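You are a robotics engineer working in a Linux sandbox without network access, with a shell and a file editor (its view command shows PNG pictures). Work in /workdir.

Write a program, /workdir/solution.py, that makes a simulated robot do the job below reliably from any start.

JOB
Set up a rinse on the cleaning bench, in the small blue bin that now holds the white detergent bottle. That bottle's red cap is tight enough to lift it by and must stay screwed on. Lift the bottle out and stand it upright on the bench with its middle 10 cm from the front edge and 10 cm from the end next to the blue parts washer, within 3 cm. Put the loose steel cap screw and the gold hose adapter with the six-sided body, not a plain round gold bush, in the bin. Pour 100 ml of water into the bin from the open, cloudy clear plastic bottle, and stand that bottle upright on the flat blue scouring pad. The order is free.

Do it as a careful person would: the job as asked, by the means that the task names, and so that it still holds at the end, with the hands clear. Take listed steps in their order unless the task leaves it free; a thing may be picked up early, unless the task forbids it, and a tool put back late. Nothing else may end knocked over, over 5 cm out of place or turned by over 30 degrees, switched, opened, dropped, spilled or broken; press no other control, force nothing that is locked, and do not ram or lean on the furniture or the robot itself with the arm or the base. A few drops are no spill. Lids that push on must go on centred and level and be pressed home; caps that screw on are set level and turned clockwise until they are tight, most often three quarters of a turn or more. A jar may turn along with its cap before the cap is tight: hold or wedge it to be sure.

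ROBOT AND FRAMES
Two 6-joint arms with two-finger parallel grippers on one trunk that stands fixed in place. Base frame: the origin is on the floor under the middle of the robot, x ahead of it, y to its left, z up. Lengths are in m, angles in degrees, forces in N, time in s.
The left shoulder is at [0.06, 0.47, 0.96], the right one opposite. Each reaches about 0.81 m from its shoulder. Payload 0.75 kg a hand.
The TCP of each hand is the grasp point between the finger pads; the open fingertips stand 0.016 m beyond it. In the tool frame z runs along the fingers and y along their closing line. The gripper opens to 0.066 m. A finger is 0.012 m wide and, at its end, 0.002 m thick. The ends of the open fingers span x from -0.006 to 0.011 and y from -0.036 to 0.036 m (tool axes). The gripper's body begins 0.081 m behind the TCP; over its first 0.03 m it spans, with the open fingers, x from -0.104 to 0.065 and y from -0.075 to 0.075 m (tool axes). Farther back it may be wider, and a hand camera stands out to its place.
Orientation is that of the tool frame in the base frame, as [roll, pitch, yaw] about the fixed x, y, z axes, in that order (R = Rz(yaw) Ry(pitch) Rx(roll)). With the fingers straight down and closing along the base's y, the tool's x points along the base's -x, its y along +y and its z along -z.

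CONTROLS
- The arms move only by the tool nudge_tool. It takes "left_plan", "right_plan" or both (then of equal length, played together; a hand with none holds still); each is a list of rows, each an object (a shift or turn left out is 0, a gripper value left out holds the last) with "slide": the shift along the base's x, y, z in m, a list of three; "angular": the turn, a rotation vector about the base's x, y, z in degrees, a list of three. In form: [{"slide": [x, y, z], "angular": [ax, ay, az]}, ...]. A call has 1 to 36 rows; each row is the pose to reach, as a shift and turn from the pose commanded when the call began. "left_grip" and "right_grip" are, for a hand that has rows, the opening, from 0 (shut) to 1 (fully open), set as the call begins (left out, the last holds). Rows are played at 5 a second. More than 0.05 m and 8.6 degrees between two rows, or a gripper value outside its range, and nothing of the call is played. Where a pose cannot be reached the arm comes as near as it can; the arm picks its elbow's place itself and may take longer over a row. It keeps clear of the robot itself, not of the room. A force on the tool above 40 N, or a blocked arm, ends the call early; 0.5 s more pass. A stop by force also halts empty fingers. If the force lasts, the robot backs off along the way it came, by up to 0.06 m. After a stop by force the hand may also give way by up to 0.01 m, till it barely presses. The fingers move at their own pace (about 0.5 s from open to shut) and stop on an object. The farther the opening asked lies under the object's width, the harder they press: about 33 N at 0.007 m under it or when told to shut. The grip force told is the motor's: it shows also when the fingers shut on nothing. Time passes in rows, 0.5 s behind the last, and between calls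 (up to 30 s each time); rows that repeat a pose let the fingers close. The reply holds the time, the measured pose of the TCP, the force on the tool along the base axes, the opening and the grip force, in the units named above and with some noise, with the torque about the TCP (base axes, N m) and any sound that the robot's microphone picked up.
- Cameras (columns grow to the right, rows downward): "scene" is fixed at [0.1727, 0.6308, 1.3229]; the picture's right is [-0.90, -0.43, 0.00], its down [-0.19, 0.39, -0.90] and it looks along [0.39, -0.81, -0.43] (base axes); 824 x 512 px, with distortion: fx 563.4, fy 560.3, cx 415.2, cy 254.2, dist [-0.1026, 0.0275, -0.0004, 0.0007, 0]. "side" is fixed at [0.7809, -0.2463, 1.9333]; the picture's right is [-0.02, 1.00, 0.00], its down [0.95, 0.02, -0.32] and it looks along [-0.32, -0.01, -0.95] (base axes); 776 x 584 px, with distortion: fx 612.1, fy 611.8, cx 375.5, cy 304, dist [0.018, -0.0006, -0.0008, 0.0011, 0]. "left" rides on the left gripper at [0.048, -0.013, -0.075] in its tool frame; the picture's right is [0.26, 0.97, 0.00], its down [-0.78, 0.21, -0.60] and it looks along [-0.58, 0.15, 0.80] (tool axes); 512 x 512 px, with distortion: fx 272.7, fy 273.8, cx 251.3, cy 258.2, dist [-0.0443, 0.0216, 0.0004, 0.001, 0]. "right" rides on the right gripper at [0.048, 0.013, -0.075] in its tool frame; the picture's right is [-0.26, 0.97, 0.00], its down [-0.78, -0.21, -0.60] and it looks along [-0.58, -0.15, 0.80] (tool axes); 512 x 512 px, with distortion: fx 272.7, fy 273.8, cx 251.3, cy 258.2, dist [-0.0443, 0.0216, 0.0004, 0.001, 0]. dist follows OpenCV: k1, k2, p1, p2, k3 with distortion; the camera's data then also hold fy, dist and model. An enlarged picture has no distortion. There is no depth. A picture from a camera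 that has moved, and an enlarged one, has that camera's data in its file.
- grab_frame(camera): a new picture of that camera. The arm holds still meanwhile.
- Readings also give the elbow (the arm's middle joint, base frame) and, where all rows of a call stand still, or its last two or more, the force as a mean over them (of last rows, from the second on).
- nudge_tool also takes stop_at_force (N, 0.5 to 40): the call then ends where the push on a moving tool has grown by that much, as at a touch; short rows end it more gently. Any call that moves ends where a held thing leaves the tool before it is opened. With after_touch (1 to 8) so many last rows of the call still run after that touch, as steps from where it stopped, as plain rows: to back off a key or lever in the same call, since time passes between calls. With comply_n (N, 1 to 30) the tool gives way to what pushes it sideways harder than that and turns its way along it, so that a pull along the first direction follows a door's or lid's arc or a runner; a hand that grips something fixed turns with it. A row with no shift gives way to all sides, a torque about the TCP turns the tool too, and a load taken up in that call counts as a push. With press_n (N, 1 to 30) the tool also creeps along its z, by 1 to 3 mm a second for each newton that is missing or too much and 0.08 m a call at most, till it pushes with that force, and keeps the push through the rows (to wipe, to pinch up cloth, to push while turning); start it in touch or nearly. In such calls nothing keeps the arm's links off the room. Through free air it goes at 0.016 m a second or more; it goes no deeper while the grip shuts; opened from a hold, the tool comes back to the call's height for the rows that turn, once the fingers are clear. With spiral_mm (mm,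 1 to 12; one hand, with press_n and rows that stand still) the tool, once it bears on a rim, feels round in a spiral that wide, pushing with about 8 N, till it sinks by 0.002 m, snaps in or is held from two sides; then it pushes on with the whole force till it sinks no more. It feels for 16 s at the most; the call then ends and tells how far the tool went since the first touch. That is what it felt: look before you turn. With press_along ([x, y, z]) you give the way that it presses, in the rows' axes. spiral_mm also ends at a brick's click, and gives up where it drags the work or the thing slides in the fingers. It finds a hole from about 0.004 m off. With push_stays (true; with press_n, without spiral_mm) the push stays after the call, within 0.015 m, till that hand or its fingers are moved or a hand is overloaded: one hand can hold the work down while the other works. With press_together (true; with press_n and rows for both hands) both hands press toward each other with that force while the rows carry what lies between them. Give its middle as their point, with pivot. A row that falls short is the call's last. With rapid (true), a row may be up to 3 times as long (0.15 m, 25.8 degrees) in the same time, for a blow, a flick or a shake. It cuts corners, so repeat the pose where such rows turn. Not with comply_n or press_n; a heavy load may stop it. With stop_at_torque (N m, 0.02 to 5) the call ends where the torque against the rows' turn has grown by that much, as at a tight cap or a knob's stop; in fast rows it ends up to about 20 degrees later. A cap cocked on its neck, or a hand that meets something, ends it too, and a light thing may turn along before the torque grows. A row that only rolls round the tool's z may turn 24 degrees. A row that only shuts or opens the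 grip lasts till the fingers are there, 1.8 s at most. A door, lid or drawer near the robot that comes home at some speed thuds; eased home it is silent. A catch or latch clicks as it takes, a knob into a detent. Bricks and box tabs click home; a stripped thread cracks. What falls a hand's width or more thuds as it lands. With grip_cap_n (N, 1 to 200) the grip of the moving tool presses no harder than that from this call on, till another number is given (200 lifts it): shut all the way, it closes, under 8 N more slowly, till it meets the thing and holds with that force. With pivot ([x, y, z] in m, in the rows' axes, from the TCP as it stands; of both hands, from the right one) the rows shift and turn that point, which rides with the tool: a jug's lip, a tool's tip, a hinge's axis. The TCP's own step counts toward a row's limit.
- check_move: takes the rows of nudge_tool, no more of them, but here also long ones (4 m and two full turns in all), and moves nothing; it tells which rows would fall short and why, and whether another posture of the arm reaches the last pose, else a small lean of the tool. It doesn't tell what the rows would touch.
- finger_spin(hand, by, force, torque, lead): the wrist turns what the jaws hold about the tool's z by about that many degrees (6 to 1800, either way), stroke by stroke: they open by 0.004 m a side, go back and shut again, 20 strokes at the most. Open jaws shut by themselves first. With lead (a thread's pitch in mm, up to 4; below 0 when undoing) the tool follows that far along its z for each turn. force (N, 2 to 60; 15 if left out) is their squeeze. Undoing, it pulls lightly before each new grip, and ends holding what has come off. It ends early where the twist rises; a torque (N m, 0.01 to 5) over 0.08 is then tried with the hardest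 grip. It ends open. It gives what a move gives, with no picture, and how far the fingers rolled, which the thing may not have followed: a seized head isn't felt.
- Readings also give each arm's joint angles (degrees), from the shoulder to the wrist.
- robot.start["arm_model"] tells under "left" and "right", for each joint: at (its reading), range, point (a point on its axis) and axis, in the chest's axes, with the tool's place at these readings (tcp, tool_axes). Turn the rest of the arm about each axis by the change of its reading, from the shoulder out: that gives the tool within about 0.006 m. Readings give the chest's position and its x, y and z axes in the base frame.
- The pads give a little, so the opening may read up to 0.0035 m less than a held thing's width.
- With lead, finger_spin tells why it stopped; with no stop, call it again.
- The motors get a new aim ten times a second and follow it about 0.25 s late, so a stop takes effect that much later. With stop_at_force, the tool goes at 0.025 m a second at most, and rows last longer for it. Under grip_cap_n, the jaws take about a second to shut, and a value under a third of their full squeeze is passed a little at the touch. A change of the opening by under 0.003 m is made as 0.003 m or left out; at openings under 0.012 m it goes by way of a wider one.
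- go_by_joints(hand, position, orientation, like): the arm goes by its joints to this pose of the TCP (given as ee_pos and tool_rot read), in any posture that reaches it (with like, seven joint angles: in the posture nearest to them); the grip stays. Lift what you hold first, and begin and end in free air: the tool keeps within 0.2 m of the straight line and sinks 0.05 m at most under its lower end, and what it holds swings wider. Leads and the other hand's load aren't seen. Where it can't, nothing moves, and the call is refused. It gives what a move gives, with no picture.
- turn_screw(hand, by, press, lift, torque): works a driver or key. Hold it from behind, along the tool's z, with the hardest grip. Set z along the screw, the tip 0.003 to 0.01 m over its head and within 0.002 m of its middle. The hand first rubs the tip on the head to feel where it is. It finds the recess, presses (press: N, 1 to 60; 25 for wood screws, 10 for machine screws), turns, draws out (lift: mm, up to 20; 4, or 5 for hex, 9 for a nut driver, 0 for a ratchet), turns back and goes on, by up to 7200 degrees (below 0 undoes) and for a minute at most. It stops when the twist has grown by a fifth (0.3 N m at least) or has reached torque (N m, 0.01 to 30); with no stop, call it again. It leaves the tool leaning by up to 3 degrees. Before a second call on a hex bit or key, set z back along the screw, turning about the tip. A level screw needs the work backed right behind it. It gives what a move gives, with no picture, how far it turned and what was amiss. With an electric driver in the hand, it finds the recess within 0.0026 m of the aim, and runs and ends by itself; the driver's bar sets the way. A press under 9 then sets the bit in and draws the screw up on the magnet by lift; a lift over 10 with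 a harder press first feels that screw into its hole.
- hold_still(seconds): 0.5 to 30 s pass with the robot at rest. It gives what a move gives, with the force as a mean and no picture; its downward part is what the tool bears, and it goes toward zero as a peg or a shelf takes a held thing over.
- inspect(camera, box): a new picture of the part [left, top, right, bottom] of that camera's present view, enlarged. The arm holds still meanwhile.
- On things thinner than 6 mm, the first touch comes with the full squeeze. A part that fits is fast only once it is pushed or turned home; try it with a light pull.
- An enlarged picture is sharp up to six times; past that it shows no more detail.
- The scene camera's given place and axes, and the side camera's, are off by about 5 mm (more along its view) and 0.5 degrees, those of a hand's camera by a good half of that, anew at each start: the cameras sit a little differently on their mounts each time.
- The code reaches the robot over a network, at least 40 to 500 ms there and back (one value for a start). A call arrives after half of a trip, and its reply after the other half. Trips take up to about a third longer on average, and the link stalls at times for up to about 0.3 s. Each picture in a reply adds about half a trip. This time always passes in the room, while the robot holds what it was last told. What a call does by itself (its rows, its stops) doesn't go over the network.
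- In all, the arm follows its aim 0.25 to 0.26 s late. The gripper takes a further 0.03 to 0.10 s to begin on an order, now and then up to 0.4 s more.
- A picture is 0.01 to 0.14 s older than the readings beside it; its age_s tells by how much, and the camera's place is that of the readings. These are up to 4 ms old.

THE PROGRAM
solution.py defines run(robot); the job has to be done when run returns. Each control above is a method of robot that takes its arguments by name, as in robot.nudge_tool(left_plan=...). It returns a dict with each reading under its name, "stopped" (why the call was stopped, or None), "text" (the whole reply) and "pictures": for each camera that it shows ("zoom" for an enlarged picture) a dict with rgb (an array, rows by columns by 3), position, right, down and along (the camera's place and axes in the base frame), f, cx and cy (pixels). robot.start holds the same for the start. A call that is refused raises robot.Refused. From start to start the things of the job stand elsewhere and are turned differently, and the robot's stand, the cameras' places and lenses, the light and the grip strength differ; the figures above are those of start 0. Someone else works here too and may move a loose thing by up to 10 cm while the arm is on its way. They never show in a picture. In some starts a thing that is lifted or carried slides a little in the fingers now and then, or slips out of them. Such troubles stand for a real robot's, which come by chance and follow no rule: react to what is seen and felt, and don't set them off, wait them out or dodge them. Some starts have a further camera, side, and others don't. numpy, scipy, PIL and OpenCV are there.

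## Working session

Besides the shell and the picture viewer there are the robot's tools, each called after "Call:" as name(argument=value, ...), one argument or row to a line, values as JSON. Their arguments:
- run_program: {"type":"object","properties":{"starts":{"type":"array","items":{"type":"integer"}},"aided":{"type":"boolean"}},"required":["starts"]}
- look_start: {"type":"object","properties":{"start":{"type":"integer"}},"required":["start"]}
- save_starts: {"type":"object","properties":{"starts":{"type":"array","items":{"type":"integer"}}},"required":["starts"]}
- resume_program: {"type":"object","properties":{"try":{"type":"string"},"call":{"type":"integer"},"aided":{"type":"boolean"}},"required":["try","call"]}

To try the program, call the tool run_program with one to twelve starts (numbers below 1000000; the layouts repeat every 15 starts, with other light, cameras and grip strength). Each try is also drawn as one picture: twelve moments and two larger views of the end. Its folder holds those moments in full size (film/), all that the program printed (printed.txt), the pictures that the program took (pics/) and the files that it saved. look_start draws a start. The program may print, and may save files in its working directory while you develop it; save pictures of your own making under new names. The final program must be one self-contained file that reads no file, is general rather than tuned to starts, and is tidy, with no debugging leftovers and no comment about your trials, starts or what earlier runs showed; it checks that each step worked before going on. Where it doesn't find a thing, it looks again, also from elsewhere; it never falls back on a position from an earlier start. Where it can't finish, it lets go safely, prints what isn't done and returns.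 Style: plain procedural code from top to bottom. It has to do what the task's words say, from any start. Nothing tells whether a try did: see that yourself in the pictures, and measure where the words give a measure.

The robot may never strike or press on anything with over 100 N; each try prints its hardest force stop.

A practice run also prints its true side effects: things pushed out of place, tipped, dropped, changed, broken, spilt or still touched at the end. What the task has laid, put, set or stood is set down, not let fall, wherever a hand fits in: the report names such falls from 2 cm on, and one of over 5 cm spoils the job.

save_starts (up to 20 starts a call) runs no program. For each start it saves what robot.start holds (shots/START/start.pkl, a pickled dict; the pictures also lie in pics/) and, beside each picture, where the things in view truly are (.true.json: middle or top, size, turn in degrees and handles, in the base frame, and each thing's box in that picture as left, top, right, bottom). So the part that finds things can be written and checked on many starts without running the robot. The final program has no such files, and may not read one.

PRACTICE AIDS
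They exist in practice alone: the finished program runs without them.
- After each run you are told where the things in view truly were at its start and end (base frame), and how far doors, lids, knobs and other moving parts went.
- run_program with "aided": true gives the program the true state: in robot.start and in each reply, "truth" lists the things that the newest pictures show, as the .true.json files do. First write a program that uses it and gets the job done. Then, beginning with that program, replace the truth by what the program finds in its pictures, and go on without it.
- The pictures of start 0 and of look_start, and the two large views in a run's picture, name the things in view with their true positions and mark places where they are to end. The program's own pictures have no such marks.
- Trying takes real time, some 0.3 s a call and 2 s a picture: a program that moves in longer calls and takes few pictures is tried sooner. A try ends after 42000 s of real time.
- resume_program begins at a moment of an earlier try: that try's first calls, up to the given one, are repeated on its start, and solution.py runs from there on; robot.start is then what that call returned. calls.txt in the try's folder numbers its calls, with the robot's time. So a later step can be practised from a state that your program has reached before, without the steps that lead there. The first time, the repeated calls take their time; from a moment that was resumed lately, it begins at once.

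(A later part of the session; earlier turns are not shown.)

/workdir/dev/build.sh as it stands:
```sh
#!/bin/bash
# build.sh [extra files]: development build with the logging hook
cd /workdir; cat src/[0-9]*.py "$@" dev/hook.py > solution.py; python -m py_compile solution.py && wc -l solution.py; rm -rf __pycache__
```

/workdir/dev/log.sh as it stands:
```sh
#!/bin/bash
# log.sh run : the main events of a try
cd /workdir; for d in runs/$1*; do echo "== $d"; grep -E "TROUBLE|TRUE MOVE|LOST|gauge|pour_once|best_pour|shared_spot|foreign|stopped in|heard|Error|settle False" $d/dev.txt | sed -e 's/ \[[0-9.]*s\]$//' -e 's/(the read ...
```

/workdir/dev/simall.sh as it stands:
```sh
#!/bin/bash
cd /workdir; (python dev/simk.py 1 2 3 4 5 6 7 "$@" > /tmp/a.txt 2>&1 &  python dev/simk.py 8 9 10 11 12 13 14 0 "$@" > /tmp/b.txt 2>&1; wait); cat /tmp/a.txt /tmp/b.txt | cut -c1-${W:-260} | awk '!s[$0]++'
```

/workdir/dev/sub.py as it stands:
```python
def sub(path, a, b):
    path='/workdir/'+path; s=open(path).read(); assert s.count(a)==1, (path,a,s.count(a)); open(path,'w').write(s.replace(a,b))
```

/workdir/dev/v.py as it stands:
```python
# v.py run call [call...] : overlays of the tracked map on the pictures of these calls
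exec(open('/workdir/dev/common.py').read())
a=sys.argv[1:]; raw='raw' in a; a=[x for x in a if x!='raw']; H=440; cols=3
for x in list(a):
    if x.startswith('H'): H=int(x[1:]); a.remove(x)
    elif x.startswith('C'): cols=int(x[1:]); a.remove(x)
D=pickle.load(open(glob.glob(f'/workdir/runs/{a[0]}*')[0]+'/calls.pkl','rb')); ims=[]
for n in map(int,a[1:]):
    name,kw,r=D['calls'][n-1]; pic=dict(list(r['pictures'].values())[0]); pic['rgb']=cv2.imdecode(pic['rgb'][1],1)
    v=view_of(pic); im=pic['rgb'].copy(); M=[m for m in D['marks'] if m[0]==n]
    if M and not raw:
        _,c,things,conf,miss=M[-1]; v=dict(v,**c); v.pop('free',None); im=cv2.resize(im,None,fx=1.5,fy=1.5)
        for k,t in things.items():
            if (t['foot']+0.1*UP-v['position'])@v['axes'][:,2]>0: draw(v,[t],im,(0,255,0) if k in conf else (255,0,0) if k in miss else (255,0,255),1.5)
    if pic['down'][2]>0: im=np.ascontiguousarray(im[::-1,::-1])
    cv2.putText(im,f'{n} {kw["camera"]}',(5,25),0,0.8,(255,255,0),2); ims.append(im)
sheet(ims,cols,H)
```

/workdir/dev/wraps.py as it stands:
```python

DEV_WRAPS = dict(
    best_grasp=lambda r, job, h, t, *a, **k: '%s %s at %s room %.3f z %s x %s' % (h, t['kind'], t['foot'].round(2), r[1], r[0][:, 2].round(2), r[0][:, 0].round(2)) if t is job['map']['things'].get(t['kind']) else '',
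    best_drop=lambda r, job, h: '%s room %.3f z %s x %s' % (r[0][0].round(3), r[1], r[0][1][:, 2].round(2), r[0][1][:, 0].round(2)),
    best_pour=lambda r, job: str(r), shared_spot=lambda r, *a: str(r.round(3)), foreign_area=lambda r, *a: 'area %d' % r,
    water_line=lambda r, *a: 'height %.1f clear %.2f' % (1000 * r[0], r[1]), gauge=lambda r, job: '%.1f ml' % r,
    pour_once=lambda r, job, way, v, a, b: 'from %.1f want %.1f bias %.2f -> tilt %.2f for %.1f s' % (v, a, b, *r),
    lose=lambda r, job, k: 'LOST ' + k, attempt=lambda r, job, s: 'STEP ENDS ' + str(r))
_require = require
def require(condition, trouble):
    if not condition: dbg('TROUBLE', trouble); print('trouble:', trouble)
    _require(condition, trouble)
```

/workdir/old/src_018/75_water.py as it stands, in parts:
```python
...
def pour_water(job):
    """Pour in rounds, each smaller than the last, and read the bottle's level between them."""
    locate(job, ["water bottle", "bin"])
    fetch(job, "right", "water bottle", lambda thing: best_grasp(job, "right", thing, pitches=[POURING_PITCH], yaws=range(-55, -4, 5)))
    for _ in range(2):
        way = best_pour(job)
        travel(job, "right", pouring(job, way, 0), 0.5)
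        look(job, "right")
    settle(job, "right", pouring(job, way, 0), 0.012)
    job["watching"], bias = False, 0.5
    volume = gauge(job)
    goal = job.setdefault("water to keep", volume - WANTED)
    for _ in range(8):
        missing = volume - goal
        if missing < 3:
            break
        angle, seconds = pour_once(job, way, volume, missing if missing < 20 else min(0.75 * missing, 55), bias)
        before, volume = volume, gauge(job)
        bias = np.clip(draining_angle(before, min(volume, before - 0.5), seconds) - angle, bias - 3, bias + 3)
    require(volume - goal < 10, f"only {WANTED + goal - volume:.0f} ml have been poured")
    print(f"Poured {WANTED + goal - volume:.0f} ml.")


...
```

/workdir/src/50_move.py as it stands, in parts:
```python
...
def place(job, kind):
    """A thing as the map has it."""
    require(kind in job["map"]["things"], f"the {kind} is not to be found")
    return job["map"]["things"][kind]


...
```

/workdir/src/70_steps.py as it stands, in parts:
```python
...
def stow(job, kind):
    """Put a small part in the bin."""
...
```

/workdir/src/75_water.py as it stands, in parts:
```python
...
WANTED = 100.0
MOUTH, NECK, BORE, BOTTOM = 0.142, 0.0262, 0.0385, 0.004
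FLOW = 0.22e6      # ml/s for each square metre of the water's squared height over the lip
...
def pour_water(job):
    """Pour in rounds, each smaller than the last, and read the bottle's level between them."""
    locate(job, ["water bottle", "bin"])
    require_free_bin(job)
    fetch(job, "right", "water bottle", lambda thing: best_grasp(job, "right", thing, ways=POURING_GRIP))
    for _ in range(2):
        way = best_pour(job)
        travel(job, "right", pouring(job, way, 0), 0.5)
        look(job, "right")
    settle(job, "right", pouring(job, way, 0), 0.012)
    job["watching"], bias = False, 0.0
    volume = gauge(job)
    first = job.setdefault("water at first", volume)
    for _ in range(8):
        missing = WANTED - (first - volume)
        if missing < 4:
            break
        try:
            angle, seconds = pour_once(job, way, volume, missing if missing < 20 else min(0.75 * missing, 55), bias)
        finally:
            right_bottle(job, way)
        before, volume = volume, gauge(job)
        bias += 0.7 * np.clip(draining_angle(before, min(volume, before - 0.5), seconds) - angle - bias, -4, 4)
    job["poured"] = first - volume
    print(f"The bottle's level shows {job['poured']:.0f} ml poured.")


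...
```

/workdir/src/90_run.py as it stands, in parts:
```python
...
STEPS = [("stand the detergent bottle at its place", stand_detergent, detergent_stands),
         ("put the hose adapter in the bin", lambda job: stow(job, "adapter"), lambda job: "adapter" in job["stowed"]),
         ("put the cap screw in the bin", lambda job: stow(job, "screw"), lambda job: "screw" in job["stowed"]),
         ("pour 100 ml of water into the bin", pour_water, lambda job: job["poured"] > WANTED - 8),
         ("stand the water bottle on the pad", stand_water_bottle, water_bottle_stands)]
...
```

```bash
cd /workdir; sed -n '/^4[6-9] /,/^58 /p' runs/020_start3/dev.txt | sed 's/stops so far.*//' | cut -c1-200; python dev/v.py 020_start3 53 H500 raw; ls runs/020_start3/film
```

```text
46   r nudge 4  t120 [0.4005 0.1471 1.0071] q [ 67  40  66 -81  21 -91] F [ -2. -10.  -3.] w 0.066 0.1  
47   r nudge 5  t121 [0.3557 0.1044 1.0481] q [ 70  26  82 -85  24 -85] F [ 8. 18. -4.] w 0.066 0.0  
48 track right det(393,154,-0|40|t0) ada(316,107,0|6|t0) ben(292,252,-2|-0|t0) sup [41, 21, 21] strain -1 [1.5s]
48 attempt STEP ENDS None [78.9s]
48 best_grasp right adapter at [0.32 0.11 0.82] room 0.032 z [ 0.26  0.59 -0.77] x [-0.31 -0.7  -0.64] [0.6s]
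48 best_grasp right adapter at [0.32 0.11 0.82] room 0.032 z [ 0.26  0.59 -0.77] x [-0.31 -0.7  -0.64] [0.7s]
48 route right room 0.039 via [[0.32, 0.04, 1.05], [0.29, -0.03, 1.05], [0.26, -0.09, 1.05], [0.27, -0.06, 1.01], [0.28, -0.01, 0.98], [0.29, 0.04, 0.96]] [0.6s]
49   r nudge 31  t132 [0.2862 0.0367 0.9554] q [65 19 94  5 29 -3] F [ -7. -15.   0.] w 0.066 0.0  
50   r nudge 3 {'right_grip': 0.6969696969696969} t133 [0.2872 0.0378 0.9562] q [65 19 94  5 28 -3] F [ -6. -11.  -1.] w 0.046 0.1  
51 track right det(394,153,1|38|t0) ada(317,106,0|6|t0) pad(576,139,-0|170|t0) ben(292,252,-2|-0|t0) wat(463,21,0|-0|t0) sup [32, 34, 13, 8, 12] strain 9 [0.5s]
52 TRUE MOVE adapter [0.314 0.105 0.839] -> [0.328 0.048 0.839]
52   r nudge 4  t135 [0.3017 0.0631 0.9176] q [65 27 89  4 25 -2] F [ -7. -16.   0.] w 0.046 0.0  
52 settle True err [-0.3 -1.9 -1.1] [-0.4  0.5 -0.1] [0.0s]
53 TRUE MOVE adapter [0.328 0.048 0.839] -> [0.329 0.045 0.839]
53 track right det(394,153,1|39|t0) pad(576,139,-0|170|t0) ben(292,252,-2|-0|t0) wat(463,21,0|-0|t0) sup [33, 13, 8, 13] strain 4 MISSED ['adapter'] [0.5s]
53 search adapter views 1 score 0.89 ada(331,47,-0|9|t0) [0.6s]
53 TROUBLE the adapter has been moved
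53 route right room 0.044 via [[0.29, -0.09, 0.99], [0.29, -0.22, 1.08], [0.3, -0.36, 1.17]] [0.8s]
54 TRUE MOVE adapter [0.329 0.045 0.839] -> [0.333 0.027 0.839]
54   r nudge 17  t141 [ 0.3046 -0.3477  1.1648] q [ 24 -25  96   4  90  -2] F [ 1.  2. -8.] w 0.046 0.1  
55   r nudge 3 {'right_grip': 1.0} t142 [ 0.3042 -0.3495  1.167 ] q [ 23 -25  96   4  91  -3] F [ 2.  2. -6.] w 0.066 0.0  
55 attempt STEP ENDS the adapter has been moved [4.5s]
55 best_grasp right adapter at [0.33 0.05 0.82] room 0.041 z [ 0.23  0.44 -0.87] x [-0.4  -0.77 -0.5 ] [0.7s]
55 best_grasp right adapter at [0.33 0.05 0.82] room 0.041 z [ 0.23  0.44 -0.87] x [-0.4  -0.77 -0.5 ] [0.7s]
55 route right room 0.050 via [[0.3, -0.24, 1.1], [0.3, -0.13, 1.03], [0.31, 0.0, 0.97]] [0.7s]
56   r nudge 14  t148 [ 0.3036 -0.0059  0.9625] q [61 16 92  4 43 -3] F [ -7. -13.  -1.] w 0.066 0.0  
57   r nudge 3 {'right_grip': 0.6969696969696969} t149 [ 0.3037 -0.0039  0.9628] q [61 17 92  4 42 -3] F [ -4. -10.   0.] w 0.046 0.0  
58 track right det(394,153,1|40|t0) bin(502,-110,0|-0|t0) pad(577,139,-1|170|t0) ben(292,251,-2|-0|t0) wat(464,21,1|-0|t0) scr(352,-76,-0|81|t0) sup [47, 10, 5, 12, 16, 9] strain 5 MISSED ['adapter'] 
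00_0s.png
01_20s.png
02_69s.png
03_100s.png
04_118s.png
05_149s.png
06_187s.png
07_231s.png
08_279s.png
09_353s.png
10_415s.png
11_486s.png
```

```bash
cd /workdir; python - <<'E'
import sys; sys.path.insert(0,'dev')
from sub import sub
a='''         ("put the hose adapter in the bin", lambda job: stow(job, "adapter"), lambda job: "adapter" in job["stowed"]),
'''
b='''         ("put the cap screw in the bin", lambda job: stow(job, "screw"), lambda job: "screw" in job["stowed"]),
'''
sub('src/90_run.py',a+b,b+a)
sub('src/75_water.py','''        if missing < 4:
''','''        if missing < 3:
''')
sub('src/75_water.py','missing if missing < 20 else min(0.75 * missing, 55)','missing if missing < 16 else min(0.7 * missing, 40)')
E
W=200 timeout 560 dev/simall.sh
```

```text
1 r:det p15 r9 r:scr p70 r9 drop p50 t34 r4 r:ada p70 r38 drop p60 t16 r4 spot(49,4) l:wat-UNDER p30 r17 r:wat p22 r34 pour (0.025, 0.12, 6) r9 spot(43,4) l:wat p22 r10  | calls 128 t 310 cpu 51
    gap 5 r <lambda>>stow>settle>nudge | stretch 0.585 r <lambda>>stow>release>withdraw>nudge | dq 18 pour_water>right_bottle>nudge
2 l:det p25 r25 r:scr p80 r35 drop p70 t22 r11 r:ada p50 r16 drop p70 t20 r14 r:wat p22 r29 pour (0.0, 0.12, 12) r25 spot(35,9) l:wat-UNDER p30 r42  | calls 105 t 239 cpu 28
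    gap 11 r <lambda>>stow>touch_down>nudge | stretch 0.572 r <lambda>>stow>release>withdraw>nudge | dq 13 pour_water>right_bottle>nudge
3 r:det p15 r16 r:scr p70 r26 drop p80 t10 r13 r:ada p50 r31 drop p60 t20 r15 r:wat p22 r44 pour (0.0, 0.13, 0) r32 spot(35,4) l:wat-UNDER p30 r37  | calls 104 t 226 cpu 33
    gap 12 r stand_detergent>take>nudge | stretch 0.565 r <lambda>>stow>release>withdraw>nudge | dq 11 pour_water>right_bottle>nudge
4 l:det p15 r18 r:scr p80 r23 drop p70 t17 r12 r:ada p40 r29 drop p60 t27 r16 r:wat p22 r33 pour (0.0, 0.12, 0) r21 spot(35,9) l:wat-UNDER p30 r42  | calls 106 t 240 cpu 35
    gap 12 l stand_detergent>take>nudge | stretch 0.552 r <lambda>>stow>release>withdraw>nudge | dq 11 er_bottle>set_down>travel>move
5 r:det p15 r16 r:scr p90 r38 drop p70 t20 r9 r:ada p60 r44 drop p80 t22 r11 r:wat p22 r50 pour (0.0, 0.12, -18) r21 spot(56,1) l:wat p30 r17  | calls 104 t 233 cpu 36
    gap 8 r <lambda>>stow>touch_down>nudge | stretch 0.545 r stand_detergent>set_down>travel>move | dq 8 pour_water>right_bottle>nudge
6 r:det p15 r30 r:scr p90 r27 drop p80 t10 r17 r:ada p80 r44 drop p90 t10 r12 r:wat p22 r41 pour (0.0, 0.13, -12) r35 spot(56,-1) l:wat p30 r14  | calls 104 t 230 cpu 38
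    gap 12 r <lambda>>stow>release | stretch 0.552 l stand_water_bottle>fetch>take>nudge | dq 9 pour_water>right_bottle>nudge
7 r:det p15 r16 r:scr p80 r40 drop p80 t18 r16 r:ada p40 r32 drop p60 t27 r17 r:wat p22 r31 pour (0.0, 0.13, 6) r35 spot(35,4) l:wat-UNDER p30 r28  | calls 106 t 228 cpu 27
    gap 12 r stand_detergent>take>nudge | stretch 0.557 r <lambda>>stow>release>withdraw>nudge | dq 11 pour_water>right_bottle>nudge
8 r:det p15 r16 r:scr p70 r18 drop p70 t24 r15 r:ada p60 r50 drop p60 t15 r14 r:wat p22 r31 pour (0.0, 0.12, 6) r25 spot(35,4) l:wat p40 r36  | calls 106 t 246 cpu 33
    gap 12 r stand_detergent>take>nudge | stretch 0.561 r <lambda>>stow>release>withdraw>nudge | dq 14 pour_water>right_bottle>nudge
9 l:det p25 r26 r:scr p70 r42 drop p80 t10 r8 r:ada p50 r33 drop p60 t20 r16 r:wat p22 r30 pour (0.0, 0.12, 12) r25 spot(35,9) l:wat-UNDER p30 r42  | calls 105 t 242 cpu 28
    gap 12 r <lambda>>stow>release>withdraw>nudge | stretch 0.575 r <lambda>>stow>release>withdraw>nudge | dq 13 pour_water>right_bottle>nudge
10 l:det p15 r16 r:scr p80 r30 drop p70 t11 r3 r:ada p70 r43 drop p80 t12 r9 r:wat p22 r28 pour (0.0, 0.12, -6) r17 spot(35,9) l:wat-UNDER p30 r42  | calls 106 t 243 cpu 36
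    gap 2 r <lambda>>stow>touch_down>nudge | stretch 0.575 r <lambda>>stow>travel>move | dq 10 er_bottle>set_down>travel>move
11 r:det p15 r30 r:scr p80 r40 drop p80 t5 r17 r:ada p60 r44 drop p90 t30 r14 r:wat p22 r21 pour (0.0, 0.13, -12) r35 spot(35,-1) l:wat-UNDER p22 r28  | calls 106 t 236 cpu 34
    gap 12 r stand_detergent>take>nudge | stretch 0.549 r <lambda>>stow>travel>move | dq 17 er_bottle>set_down>travel>move
12 r:det p15 r30 r:scr p90 r45 drop p70 t20 r14 r:ada p80 r37 drop p80 t19 r11 r:wat p22 r39 pour (0.0, 0.13, 0) r33 spot(35,-1) l:wat p30 r22  | calls 107 t 254 cpu 36
    gap 11 l stand_water_bottle>set_down>travel>move | stretch 0.559 r <lambda>>stow>release>withdraw>nudge | dq 13 pour_water>right_bottle>nudge
13 r:det p15 r30 r:scr p60 r18 drop p80 t20 r17 r:ada p70 r44 drop p90 t20 r13 r:wat p22 r44 pour (0.0, 0.13, -12) r35 spot(35,-1) l:wat-UNDER p22 r41  | calls 104 t 229 cpu 36
    gap 12 r stand_detergent>take>nudge | stretch 0.553 r <lambda>>stow>travel>move | dq 14 er_bottle>set_down>travel>move
14 r:det p15 r16 r:scr p80 r16 drop p70 t17 r12 r:ada p70 r44 drop p80 t29 r12 r:wat p22 r44 pour (0.0, 0.12, -6) r25 spot(35,4) l:wat-UNDER p22 r27  | calls 104 t 234 cpu 31
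    gap 12 r <lambda>>stow>touch_down>nudge | stretch 0.547 r <lambda>>stow>release>withdraw>nudge | dq 14 er_bottle>set_down>travel>move
0 r:det p15 r20 r:scr p90 r18 drop p80 t10 r11 r:ada p70 r38 drop p70 t10 r13 r:wat p22 r45 pour (0.0, 0.13, 0) r34 spot(40,-1) l:wat-UNDER p22 r39  | calls 104 t 226 cpu 34
    gap 11 r <lambda>>stow>touch_down>nudge | stretch 0.567 r <lambda>>stow>release>withdraw>nudge | dq 15 er_bottle>set_down>travel>move
```

```bash
cd /workdir; cat > dev/spill.py <<'E'

def best_pour(job):
    return (-0.15 * np.sign(place(job, "bin")["axes"][0, 0]), 0.12, 0)
STEPS = [STEPS[0], STEPS[3]]
E
dev/build.sh dev/spill.py dev/wraps.py
```

```text
1656 solution.py
```

Call:
run_program(
  starts=[0,12],
  aided=true,
)

```text
start 0: the program ran to its end; ended at 337 s after 148 calls; force stops 0; side effects: spilled 95 ml or g; something was spilt; picture: runs/021_start0/film.png
truly, at the start (base frame, m): detergent bottle middle [0.55, -0.156, 0.918], turned 90.0 degrees; cleaning bench top top [0.51, 0.0, 0.82], turned -90.0 degrees; hose adapter middle [0.413, -0.146, 0.839], turned 33.0 degrees; parts bin middle [0.55, -0.156, 0.85], turned 90.0 degrees; kit screw middle [0.363, -0.114, 0.829], turned -73.0 degrees; catch bottle middle [0.51, -0.026, 0.891], turned 90.0 degrees; scouring pad middle [0.61, 0.141, 0.825], turned 83.0 degrees; drying oven door middle [0.53, -0.823, 1.09], turned to 0.0 degrees (shut 0.0, open 105.0); drying oven time dial middle [0.527, -0.77, 0.882], turned to -0.0 degrees (shut 0.0, open 120.0); drying oven power switch middle [0.527, -0.67, 0.882], turned to -0.0 degrees (shut 0.0, open 90.0); drying oven start button middle [0.53, -0.905, 0.868], slid to -0.0 (shut 0.0, open 0.004); detergent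 bottle cap middle [0.55, -0.156, 1.021], turned 90.0 degrees; ultrasonic bath start button middle [0.41, -0.46, 0.868], slid to -0.0 (shut 0.0, open 0.004); ultrasonic bath time dial middle [0.407, -0.39, 0.88], turned to -0.0 degrees (shut 0.0, open 120.0); ultrasonic bath power switch middle [0.407, -0.3, 0.88], turned to -0.0 degrees (shut 0.0, open 90.0)
truly, at the end (base frame, m): detergent bottle middle [0.438, 0.096, 0.915], turned 111.0 degrees; cleaning bench top top [0.51, 0.0, 0.82], turned -90.0 degrees; hose adapter middle [0.413, -0.146, 0.839], turned 33.0 degrees; parts bin middle [0.55, -0.156, 0.85], turned 90.0 degrees; kit screw middle [0.363, -0.114, 0.829], turned -73.0 degrees; catch bottle middle [0.395, -0.015, 0.891], turned 70.0 degrees; scouring pad middle [0.61, 0.141, 0.825], turned 83.0 degrees; ultrasonic bath time dial middle [0.407, -0.39, 0.88], turned to -0.0 degrees (shut 0.0, open 120.0); ultrasonic bath power switch middle [0.407, -0.3, 0.88], turned to -0.0 degrees (shut 0.0, open 90.0); ultrasonic bath start button middle [0.41, -0.46, 0.868], slid to -0.0 (shut 0.0, open 0.004); detergent bottle cap middle [0.438, 0.096, 1.018], turned 111.0 degrees
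truly, parts that move: drying oven door turns from 0 (shut) to 105 (open) degrees: 0 at the start, 0 to 0 on the way, 0 at the end; drying oven time dial turns from 0 (shut) to 120 (open) degrees: -0 at the start, -0 to -0 on the way, -0 at the end; drying oven power switch turns from 0 (shut) to 90 (open) degrees: -0 at the start, -0 to -0 on the way, -0 at the end; drying oven start button slides from 0 (shut) to 4 (open) mm: -0 at the start, -0 to -0 on the way, -0 at the end; ultrasonic bath start button slides from 0 (shut) to 4 (open) mm: -0 at the start, -0 to -0 on the way, -0 at the end; ultrasonic bath time dial turns from 0 (shut) to 120 (open) degrees: -0 at the start, -0 to -0 on the way, -0 at the end; ultrasonic bath power switch turns from 0 (shut) to 90 (open) degrees: -0 at the start, -0 to -0 on the way, -0 at the end; cleaning bench clean rag drawer slides from 0 (shut) to 336 (open) mm: -0 at the start, -0 to -0 on the way, -0 at the end
The bottle's level shows 97 ml poured.

start 12: the program ran to its end; ended at 330 s after 138 calls; force stops 0; side effects: spilled 98 ml or g; something was spilt; picture: runs/021_start12/film.png
truly, at the start (base frame, m): detergent bottle middle [0.544, -0.13, 0.918], turned 90.0 degrees; cleaning bench top top [0.46, 0.0, 0.82], turned -90.0 degrees; hose adapter middle [0.404, -0.107, 0.839], turned 162.0 degrees; parts bin middle [0.544, -0.13, 0.85], turned 90.0 degrees; kit screw middle [0.316, -0.141, 0.829], turned -114.0 degrees; catch bottle middle [0.504, 0.0, 0.891], turned 90.0 degrees; scouring pad middle [0.624, 0.09, 0.825], turned -180.0 degrees; drying oven door middle [0.48, -0.823, 1.09], turned to 0.0 degrees (shut 0.0, open 105.0); detergent bottle cap middle [0.544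, -0.13, 1.021], turned 90.0 degrees; drying oven power switch middle [0.477, -0.67, 0.882], turned to -0.0 degrees (shut 0.0, open 90.0); drying oven time dial middle [0.477, -0.77, 0.882], turned to -0.0 degrees (shut 0.0, open 120.0); ultrasonic bath start button middle [0.36, -0.46, 0.868], slid to -0.0 (shut 0.0, open 0.004); ultrasonic bath time dial middle [0.357, -0.39, 0.88], turned to -0.0 degrees (shut 0.0, open 120.0); drying oven start button middle [0.48, -0.905, 0.868], slid to -0.0 (shut 0.0, open 0.004); ultrasonic bath power switch middle [0.357, -0.3, 0.88], turned to -0.0 degrees (shut 0.0, open 90.0)
truly, at the end (base frame, m): detergent bottle middle [0.39, 0.104, 0.915], turned 121.0 degrees; cleaning bench top top [0.46, 0.0, 0.82], turned -90.0 degrees; hose adapter middle [0.404, -0.107, 0.839], turned 162.0 degrees; parts bin middle [0.544, -0.13, 0.85], turned 90.0 degrees; kit screw middle [0.316, -0.141, 0.829], turned -114.0 degrees; catch bottle middle [0.346, -0.039, 0.891], turned 69.0 degrees; scouring pad middle [0.624, 0.09, 0.825], turned -180.0 degrees; ultrasonic bath time dial middle [0.357, -0.39, 0.88], turned to -0.0 degrees (shut 0.0, open 120.0); ultrasonic bath power switch middle [0.357, -0.3, 0.88], turned to -0.0 degrees (shut 0.0, open 90.0); detergent bottle cap middle [0.39, 0.104, 1.018], turned 121.0 degrees; ultrasonic bath start button middle [0.36, -0.46, 0.868], slid to -0.0 (shut 0.0, open 0.004)
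truly, parts that move: drying oven door turns from 0 (shut) to 105 (open) degrees: 0 at the start, 0 to 0 on the way, 0 at the end; drying oven power switch turns from 0 (shut) to 90 (open) degrees: -0 at the start, -0 to -0 on the way, -0 at the end; drying oven time dial turns from 0 (shut) to 120 (open) degrees: -0 at the start, -0 to -0 on the way, -0 at the end; ultrasonic bath start button slides from 0 (shut) to 4 (open) mm: -0 at the start, -0 to -0 on the way, -0 at the end; ultrasonic bath time dial turns from 0 (shut) to 120 (open) degrees: -0 at the start, -0 to -0 on the way, -0 at the end; drying oven start button slides from 0 (shut) to 4 (open) mm: -0 at the start, -0 to -0 on the way, -0 at the end; ultrasonic bath power switch turns from 0 (shut) to 90 (open) degrees: -0 at the start, -0 to -0 on the way, -0 at the end; cleaning bench clean rag drawer slides from 0 (shut) to 336 (open) mm: -0 at the start, -0 to -0 on the way, -0 at the end
The bottle's level shows 101 ml poured.
```

```bash
cd /workdir; python - <<'E'
import sys; sys.path.insert(0,'dev')
from sub import sub
sub('src/75_water.py','0.142, 0.0262, 0.0385, 0.004','0.142, 0.0262, 0.038, 0.004')
E
dev/build.sh dev/wraps.py; grep -c "STEPS = " solution.py; W=120 dev/log.sh 021 | grep -E "==|gauge|pour_once"
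```

```text
1652 solution.py
2
== runs/021_start0
73 gauge 192.3 ml
79 pour_once from 192.3 want 40.0 bias 0.00 -> tilt 83.76 for 6.5 s
84 gauge 149.5 ml
90 pour_once from 149.5 want 40.0 bias -0.01 -> tilt 87.41 for 6.3 s
95 gauge 105.2 ml
101 pour_once from 105.2 want 12.9 bias 0.24 -> tilt 88.18 for 4.9 s
106 gauge 95.9 ml
112 pour_once from 95.9 want 3.6 bias -0.23 -> tilt 87.50 for 6.6 s
117 gauge 95.0 ml
== runs/021_start12
73 gauge 176.5 ml
79 pour_once from 176.5 want 40.0 bias 0.00 -> tilt 85.83 for 5.1 s
84 gauge 125.7 ml
90 pour_once from 125.7 want 34.5 bias 0.47 -> tilt 88.76 for 5.9 s
95 gauge 89.4 ml
101 pour_once from 89.4 want 12.9 bias 0.31 -> tilt 89.82 for 4.7 s
106 gauge 75.9 ml
```

Call:
run_program(
  starts=[100,101,102,103],
)

```text
start 100: the program ran to its end; ended at 1118 s after 522 calls; force stops 2, the hardest at 40 N; side effects: catch bottle tipped; spilled 19 ml or g; something was spilt; picture: runs/022_start100/film.png
truly, at the start (base frame, m): detergent bottle middle [0.5, -0.075, 0.918], turned 90.0 degrees; cleaning bench top top [0.46, 0.1, 0.82], turned -90.0 degrees; hose adapter middle [0.311, 0.016, 0.839], turned -40.0 degrees; parts bin middle [0.5, -0.075, 0.85], turned 90.0 degrees; kit screw middle [0.348, -0.042, 0.829], turned -68.0 degrees; catch bottle middle [0.483, 0.058, 0.891], turned -146.0 degrees; scouring pad middle [0.559, 0.204, 0.825], turned 163.0 degrees; ultrasonic bath power switch middle [0.357, -0.2, 0.88], turned to -0.0 degrees (shut 0.0, open 90.0); detergent bottle cap middle [0.5, -0.075, 1.021], turned 90.0 degrees; ultrasonic bath time dial middle [0.357, -0.29, 0.88], turned to -0.0 degrees (shut 0.0, open 120.0)
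truly, at the end (base frame, m): detergent bottle middle [0.394, 0.198, 0.915], turned 103.0 degrees; cleaning bench top top [0.46, 0.1, 0.82], turned -90.0 degrees; hose adapter middle [0.441, -0.082, 0.842], turned -78.0 degrees; parts bin middle [0.486, -0.075, 0.85], turned 91.0 degrees; kit screw middle [0.494, -0.094, 0.832], turned -120.0 degrees; catch bottle middle [0.307, 0.19, 0.86], turned -156.0 degrees; scouring pad middle [0.559, 0.204, 0.825], turned 163.0 degrees; detergent bottle cap middle [0.394, 0.198, 1.018], turned 103.0 degrees; ultrasonic bath time dial middle [0.357, -0.29, 0.88], turned to -0.0 degrees (shut 0.0, open 120.0); ultrasonic bath start button middle [0.359, -0.36, 0.868], slid to -0.0 (shut 0.0, open 0.004); ultrasonic bath power switch middle [0.357, -0.2, 0.88], turned to -0.0 degrees (shut 0.0, open 90.0); drying oven power switch middle [0.477, -0.57, 0.882], turned to -0.0 degrees (shut 0.0, open 90.0); drying oven door middle [0.48, -0.723, 1.09], turned to 0.0 degrees (shut 0.0, open 105.0)
truly, parts that move: ultrasonic bath power switch turns from 0 (shut) to 90 (open) degrees: -0 at the start, -0 to -0 on the way, -0 at the end; ultrasonic bath time dial turns from 0 (shut) to 120 (open) degrees: -0 at the start, -0 to -0 on the way, -0 at the end; drying oven door turns from 0 (shut) to 105 (open) degrees: 0 at the start, 0 to 0 on the way, 0 at the end; cleaning bench clean rag drawer slides from 0 (shut) to 336 (open) mm: -0 at the start, -0 to -0 on the way, -0 at the end; ultrasonic bath start button slides from 0 (shut) to 4 (open) mm: -0 at the start, -0 to -0 on the way, -0 at the end; drying oven power switch turns from 0 (shut) to 90 (open) degrees: -0 at the start, -0 to -0 on the way, -0 at the end
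trouble: the left arm was stopped on its way
trouble: the left arm was stopped on its way
trouble: the bin is not to be found
trouble: the right hand has lost its load
The bottle's level shows 103 ml poured.
trouble: the water bottle is not to be found
trouble: the left hand has lost its load
trouble: the water bottle is not to be found
trouble: the water bottle is not to be found
trouble: the left hand has no way to take the water bottle
trouble: the left hand has no way to take the water bottle
trouble: the left hand has no way to take the water bottle
trouble: the left hand has no way to take the water bottle
trouble: the left hand has no way to take the water bottle
Not done: stand the water bottle on the pad (the left hand has no way to take the water bottle).

start 101: the program ran to its end; ended at 521 s after 230 calls; force stops 0; side effects: none; picture: runs/022_start101/film.png
truly, at the start (base frame, m): detergent bottle middle [0.5, -0.17, 0.918], turned 90.0 degrees; cleaning bench top top [0.46, 0.0, 0.82], turned -90.0 degrees; hose adapter middle [0.356, 0.009, 0.839], turned 123.0 degrees; parts bin middle [0.5, -0.17, 0.85], turned 90.0 degrees; kit screw middle [0.363, -0.069, 0.829], turned 122.0 degrees; catch bottle middle [0.482, 0.027, 0.891], turned -96.0 degrees; scouring pad middle [0.591, 0.061, 0.825], turned -92.0 degrees; detergent bottle cap middle [0.5, -0.17, 1.021], turned 90.0 degrees; ultrasonic bath power switch middle [0.357, -0.3, 0.88], turned to -0.0 degrees (shut 0.0, open 90.0); ultrasonic bath time dial middle [0.357, -0.39, 0.88], turned to -0.0 degrees (shut 0.0, open 120.0); ultrasonic bath start button middle [0.359, -0.46, 0.868], slid to -0.0 (shut 0.0, open 0.004)
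truly, at the end (base frame, m): detergent bottle middle [0.392, 0.103, 0.915], turned 130.0 degrees; cleaning bench top top [0.46, 0.0, 0.82], turned -90.0 degrees; hose adapter middle [0.484, -0.158, 0.842], turned -66.0 degrees; parts bin middle [0.5, -0.17, 0.85], turned 90.0 degrees; kit screw middle [0.502, -0.171, 0.832], turned 58.0 degrees; catch bottle middle [0.59, 0.068, 0.9], turned -148.0 degrees; scouring pad middle [0.591, 0.061, 0.825], turned -92.0 degrees; ultrasonic bath time dial middle [0.357, -0.39, 0.88], turned to -0.0 degrees (shut 0.0, open 120.0); ultrasonic bath power switch middle [0.357, -0.3, 0.88], turned to -0.0 degrees (shut 0.0, open 90.0); detergent bottle cap middle [0.392, 0.103, 1.018], turned 130.0 degrees; ultrasonic bath start button middle [0.359, -0.46, 0.868], slid to -0.0 (shut 0.0, open 0.004)
truly, parts that move: ultrasonic bath power switch turns from 0 (shut) to 90 (open) degrees: -0 at the start, -0 to -0 on the way, -0 at the end; ultrasonic bath time dial turns from 0 (shut) to 120 (open) degrees: -0 at the start, -0 to -0 on the way, -0 at the end; ultrasonic bath start button slides from 0 (shut) to 4 (open) mm: -0 at the start, -0 to -0 on the way, -0 at the end; cleaning bench clean rag drawer slides from 0 (shut) to 336 (open) mm: -0 at the start, -0 to -0 on the way, -0 at the end
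The bottle's level shows 97 ml poured.
trouble: the water bottle is not to be found

start 102: the program ran to its end; ended at 678 s after 277 calls; force stops 0; side effects: none; picture: runs/022_start102/film.png
truly, at the start (base frame, m): detergent bottle middle [0.544, -0.13, 0.918], turned 90.0 degrees; cleaning bench top top [0.46, 0.0, 0.82], turned -90.0 degrees; hose adapter middle [0.404, -0.107, 0.839], turned 162.0 degrees; parts bin middle [0.544, -0.13, 0.85], turned 90.0 degrees; kit screw middle [0.316, -0.141, 0.829], turned -114.0 degrees; catch bottle middle [0.504, 0.0, 0.891], turned 90.0 degrees; scouring pad middle [0.624, 0.09, 0.825], turned 180.0 degrees; detergent bottle cap middle [0.544, -0.13, 1.021], turned 90.0 degrees; ultrasonic bath power switch middle [0.357, -0.3, 0.88], turned to -0.0 degrees (shut 0.0, open 90.0); ultrasonic bath time dial middle [0.357, -0.39, 0.88], turned to -0.0 degrees (shut 0.0, open 120.0); ultrasonic bath start button middle [0.359, -0.46, 0.868], slid to -0.0 (shut 0.0, open 0.004)
truly, at the end (base frame, m): detergent bottle middle [0.391, 0.105, 0.915], turned 119.0 degrees; cleaning bench top top [0.46, 0.0, 0.82], turned -90.0 degrees; hose adapter middle [0.526, -0.125, 0.842], turned -14.0 degrees; parts bin middle [0.544, -0.13, 0.85], turned 90.0 degrees; kit screw middle [0.556, -0.125, 0.832], turned 126.0 degrees; catch bottle middle [0.627, 0.092, 0.9], turned 90.0 degrees; scouring pad middle [0.624, 0.09, 0.825], turned -180.0 degrees; ultrasonic bath time dial middle [0.357, -0.39, 0.88], turned to -0.0 degrees (shut 0.0, open 120.0); ultrasonic bath power switch middle [0.357, -0.3, 0.88], turned to -0.0 degrees (shut 0.0, open 90.0); detergent bottle cap middle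 [0.391, 0.105, 1.018], turned 119.0 degrees; ultrasonic bath start button middle [0.359, -0.46, 0.868], slid to -0.0 (shut 0.0, open 0.004)
truly, parts that move: ultrasonic bath power switch turns from 0 (shut) to 90 (open) degrees: -0 at the start, -0 to -0 on the way, -0 at the end; ultrasonic bath time dial turns from 0 (shut) to 120 (open) degrees: -0 at the start, -0 to -0 on the way, -0 at the end; ultrasonic bath start button slides from 0 (shut) to 4 (open) mm: -0 at the start, -0 to -0 on the way, -0 at the end; cleaning bench clean rag drawer slides from 0 (shut) to 336 (open) mm: -0 at the start, -0 to -0 on the way, -0 at the end
The bottle's level shows 98 ml poured.

start 103: the program ran to its end; ended at 535 s after 230 calls; force stops 0; side effects: none; picture: runs/022_start103/film.png
truly, at the start (base frame, m): detergent bottle middle [0.5, -0.17, 0.918], turned 90.0 degrees; cleaning bench top top [0.46, 0.0, 0.82], turned -90.0 degrees; hose adapter middle [0.345, -0.048, 0.839], turned 142.0 degrees; parts bin middle [0.5, -0.17, 0.85], turned 90.0 degrees; kit screw middle [0.374, -0.127, 0.829], turned 68.0 degrees; catch bottle middle [0.473, -0.023, 0.891], turned -87.0 degrees; scouring pad middle [0.57, 0.122, 0.825], turned 114.0 degrees; detergent bottle cap middle [0.5, -0.17, 1.021], turned 90.0 degrees; ultrasonic bath power switch middle [0.357, -0.3, 0.88], turned to -0.0 degrees (shut 0.0, open 90.0); ultrasonic bath time dial middle [0.357, -0.39, 0.88], turned to -0.0 degrees (shut 0.0, open 120.0); ultrasonic bath start button middle [0.359, -0.46, 0.868], slid to -0.0 (shut 0.0, open 0.004); cleaning bench clean rag drawer middle [0.448, -0.35, 0.696], slid to -0.0 (shut 0.0, open 0.336)
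truly, at the end (base frame, m): detergent bottle middle [0.389, 0.105, 0.915], turned 130.0 degrees; cleaning bench top top [0.46, 0.0, 0.82], turned -90.0 degrees; hose adapter middle [0.452, -0.174, 0.842], turned 84.0 degrees; parts bin middle [0.5, -0.17, 0.85], turned 90.0 degrees; kit screw middle [0.523, -0.159, 0.832], turned 78.0 degrees; catch bottle middle [0.573, 0.127, 0.9], turned -156.0 degrees; scouring pad middle [0.57, 0.122, 0.825], turned 114.0 degrees; ultrasonic bath time dial middle [0.357, -0.39, 0.88], turned to -0.0 degrees (shut 0.0, open 120.0); ultrasonic bath power switch middle [0.357, -0.3, 0.88], turned to -0.0 degrees (shut 0.0, open 90.0); detergent bottle cap middle [0.389, 0.105, 1.018], turned 130.0 degrees; ultrasonic bath start button middle [0.359, -0.46, 0.868], slid to -0.0 (shut 0.0, open 0.004)
truly, parts that move: ultrasonic bath power switch turns from 0 (shut) to 90 (open) degrees: -0 at the start, -0 to -0 on the way, -0 at the end; ultrasonic bath time dial turns from 0 (shut) to 120 (open) degrees: -0 at the start, -0 to -0 on the way, -0 at the end; ultrasonic bath start button slides from 0 (shut) to 4 (open) mm: -0 at the start, -0 to -0 on the way, -0 at the end; cleaning bench clean rag drawer slides from 0 (shut) to 336 (open) mm: -0 at the start, -0 to -0 on the way, -0 at the end
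The bottle's level shows 98 ml poured.
```

```bash
cd /workdir; cp -r src old/src_022; W=170 dev/log.sh 022_start100; W=170 dev/log.sh 022_start101 | tail -5
```

```text
== runs/022_start100
32   l nudge 25  t87 [ 0.499  -0.0874  1.0897] q [  56   36   55  -37   23 -142] F [-12.  20.  -9.] w 0.0363 26.8 stopped in row 4 (left hand): the force on the tool pass
32 TROUBLE the left arm was stopped on its way
32 shared_spot [0.377 0.063 0.818]
33   l nudge 22  t91 [ 0.4893 -0.0844  1.054 ] q [  56   36   60  -40   23 -138] F [-12.  21.  -7.] w 0.0361 27.0 stopped in row 5 (left hand): the force on the tool pass
33 TROUBLE the left arm was stopped on its way
33 shared_spot [0.377 0.063 0.818]
100 lose LOST bin
100 TROUBLE the bin is not to be found
100 shared_spot [ 0.349 -0.044  0.818]
160 lose LOST screw
161 foreign_area area 622
177   r nudge 6  t431 [ 0.3081 -0.003   0.8927] q [62 28 83 -1 52 -5] F [2. 5. 2.] w 0.0 20.4 stopped in row 6 (right hand): the held thing left the tool; the commanded p
177 TROUBLE the right hand has lost its load
177 lose LOST adapter
222 lose LOST adapter
223 foreign_area area 851
236 best_pour (0.0, 0.13, 0)
238 best_pour (0.0, 0.13, 0)
245 gauge 172.4 ml
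251 pour_once from 172.4 want 40.0 bias 0.00 -> tilt 84.77 for 7.2 s
256 gauge 128.8 ml
262 pour_once from 128.8 want 39.5 bias 0.16 -> tilt 87.72 for 10.7 s
267 gauge 98.9 ml
273 pour_once from 98.9 want 18.6 bias -0.63 -> tilt 89.18 for 9.3 s
278 gauge 78.0 ml
284 pour_once from 78.0 want 5.6 bias -0.49 -> tilt 89.04 for 12.7 s
289 gauge 78.9 ml
295 pour_once from 78.9 want 6.5 bias -1.22 -> tilt 89.33 for 12.7 s
300 gauge 78.0 ml
306 pour_once from 78.0 want 5.6 bias -1.65 -> tilt 90.00 for 12.7 s
311 gauge 77.1 ml
317 pour_once from 77.1 want 4.7 bias -2.24 -> tilt 90.29 for 12.7 s
322 gauge 69.0 ml
323 shared_spot [0.346 0.096 0.817]
346 lose LOST water bottle
346 TROUBLE the water bottle is not to be found
376   l nudge 6  t886 [0.3438 0.0859 1.0113] q [ 74  13 102 -67  63 100] F [-1.  3. -0.] w 0.0 21.6 stopped in row 6 (left hand): the held thing left the tool; the comman
376 TROUBLE the left hand has lost its load
376 lose LOST water bottle
412 lose LOST water bottle
412 TROUBLE the water bottle is not to be found
477 lose LOST water bottle
477 TROUBLE the water bottle is not to be found
494 TROUBLE the left hand has no way to take the water bottle
494 TROUBLE the left hand has no way to take the water bottle
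508 TROUBLE the left hand has no way to take the water bottle
508 TROUBLE the left hand has no way to take the water bottle
508 TROUBLE the left hand has no way to take the water bottle
142 pour_once from 90.7 want 25.5 bias 1.63 -> tilt 90.13 for 4.1 s
147 gauge 57.2 ml
148 shared_spot [ 0.345 -0.008  0.817]
168 lose LOST water bottle
168 TROUBLE the water bottle is not to be found
```

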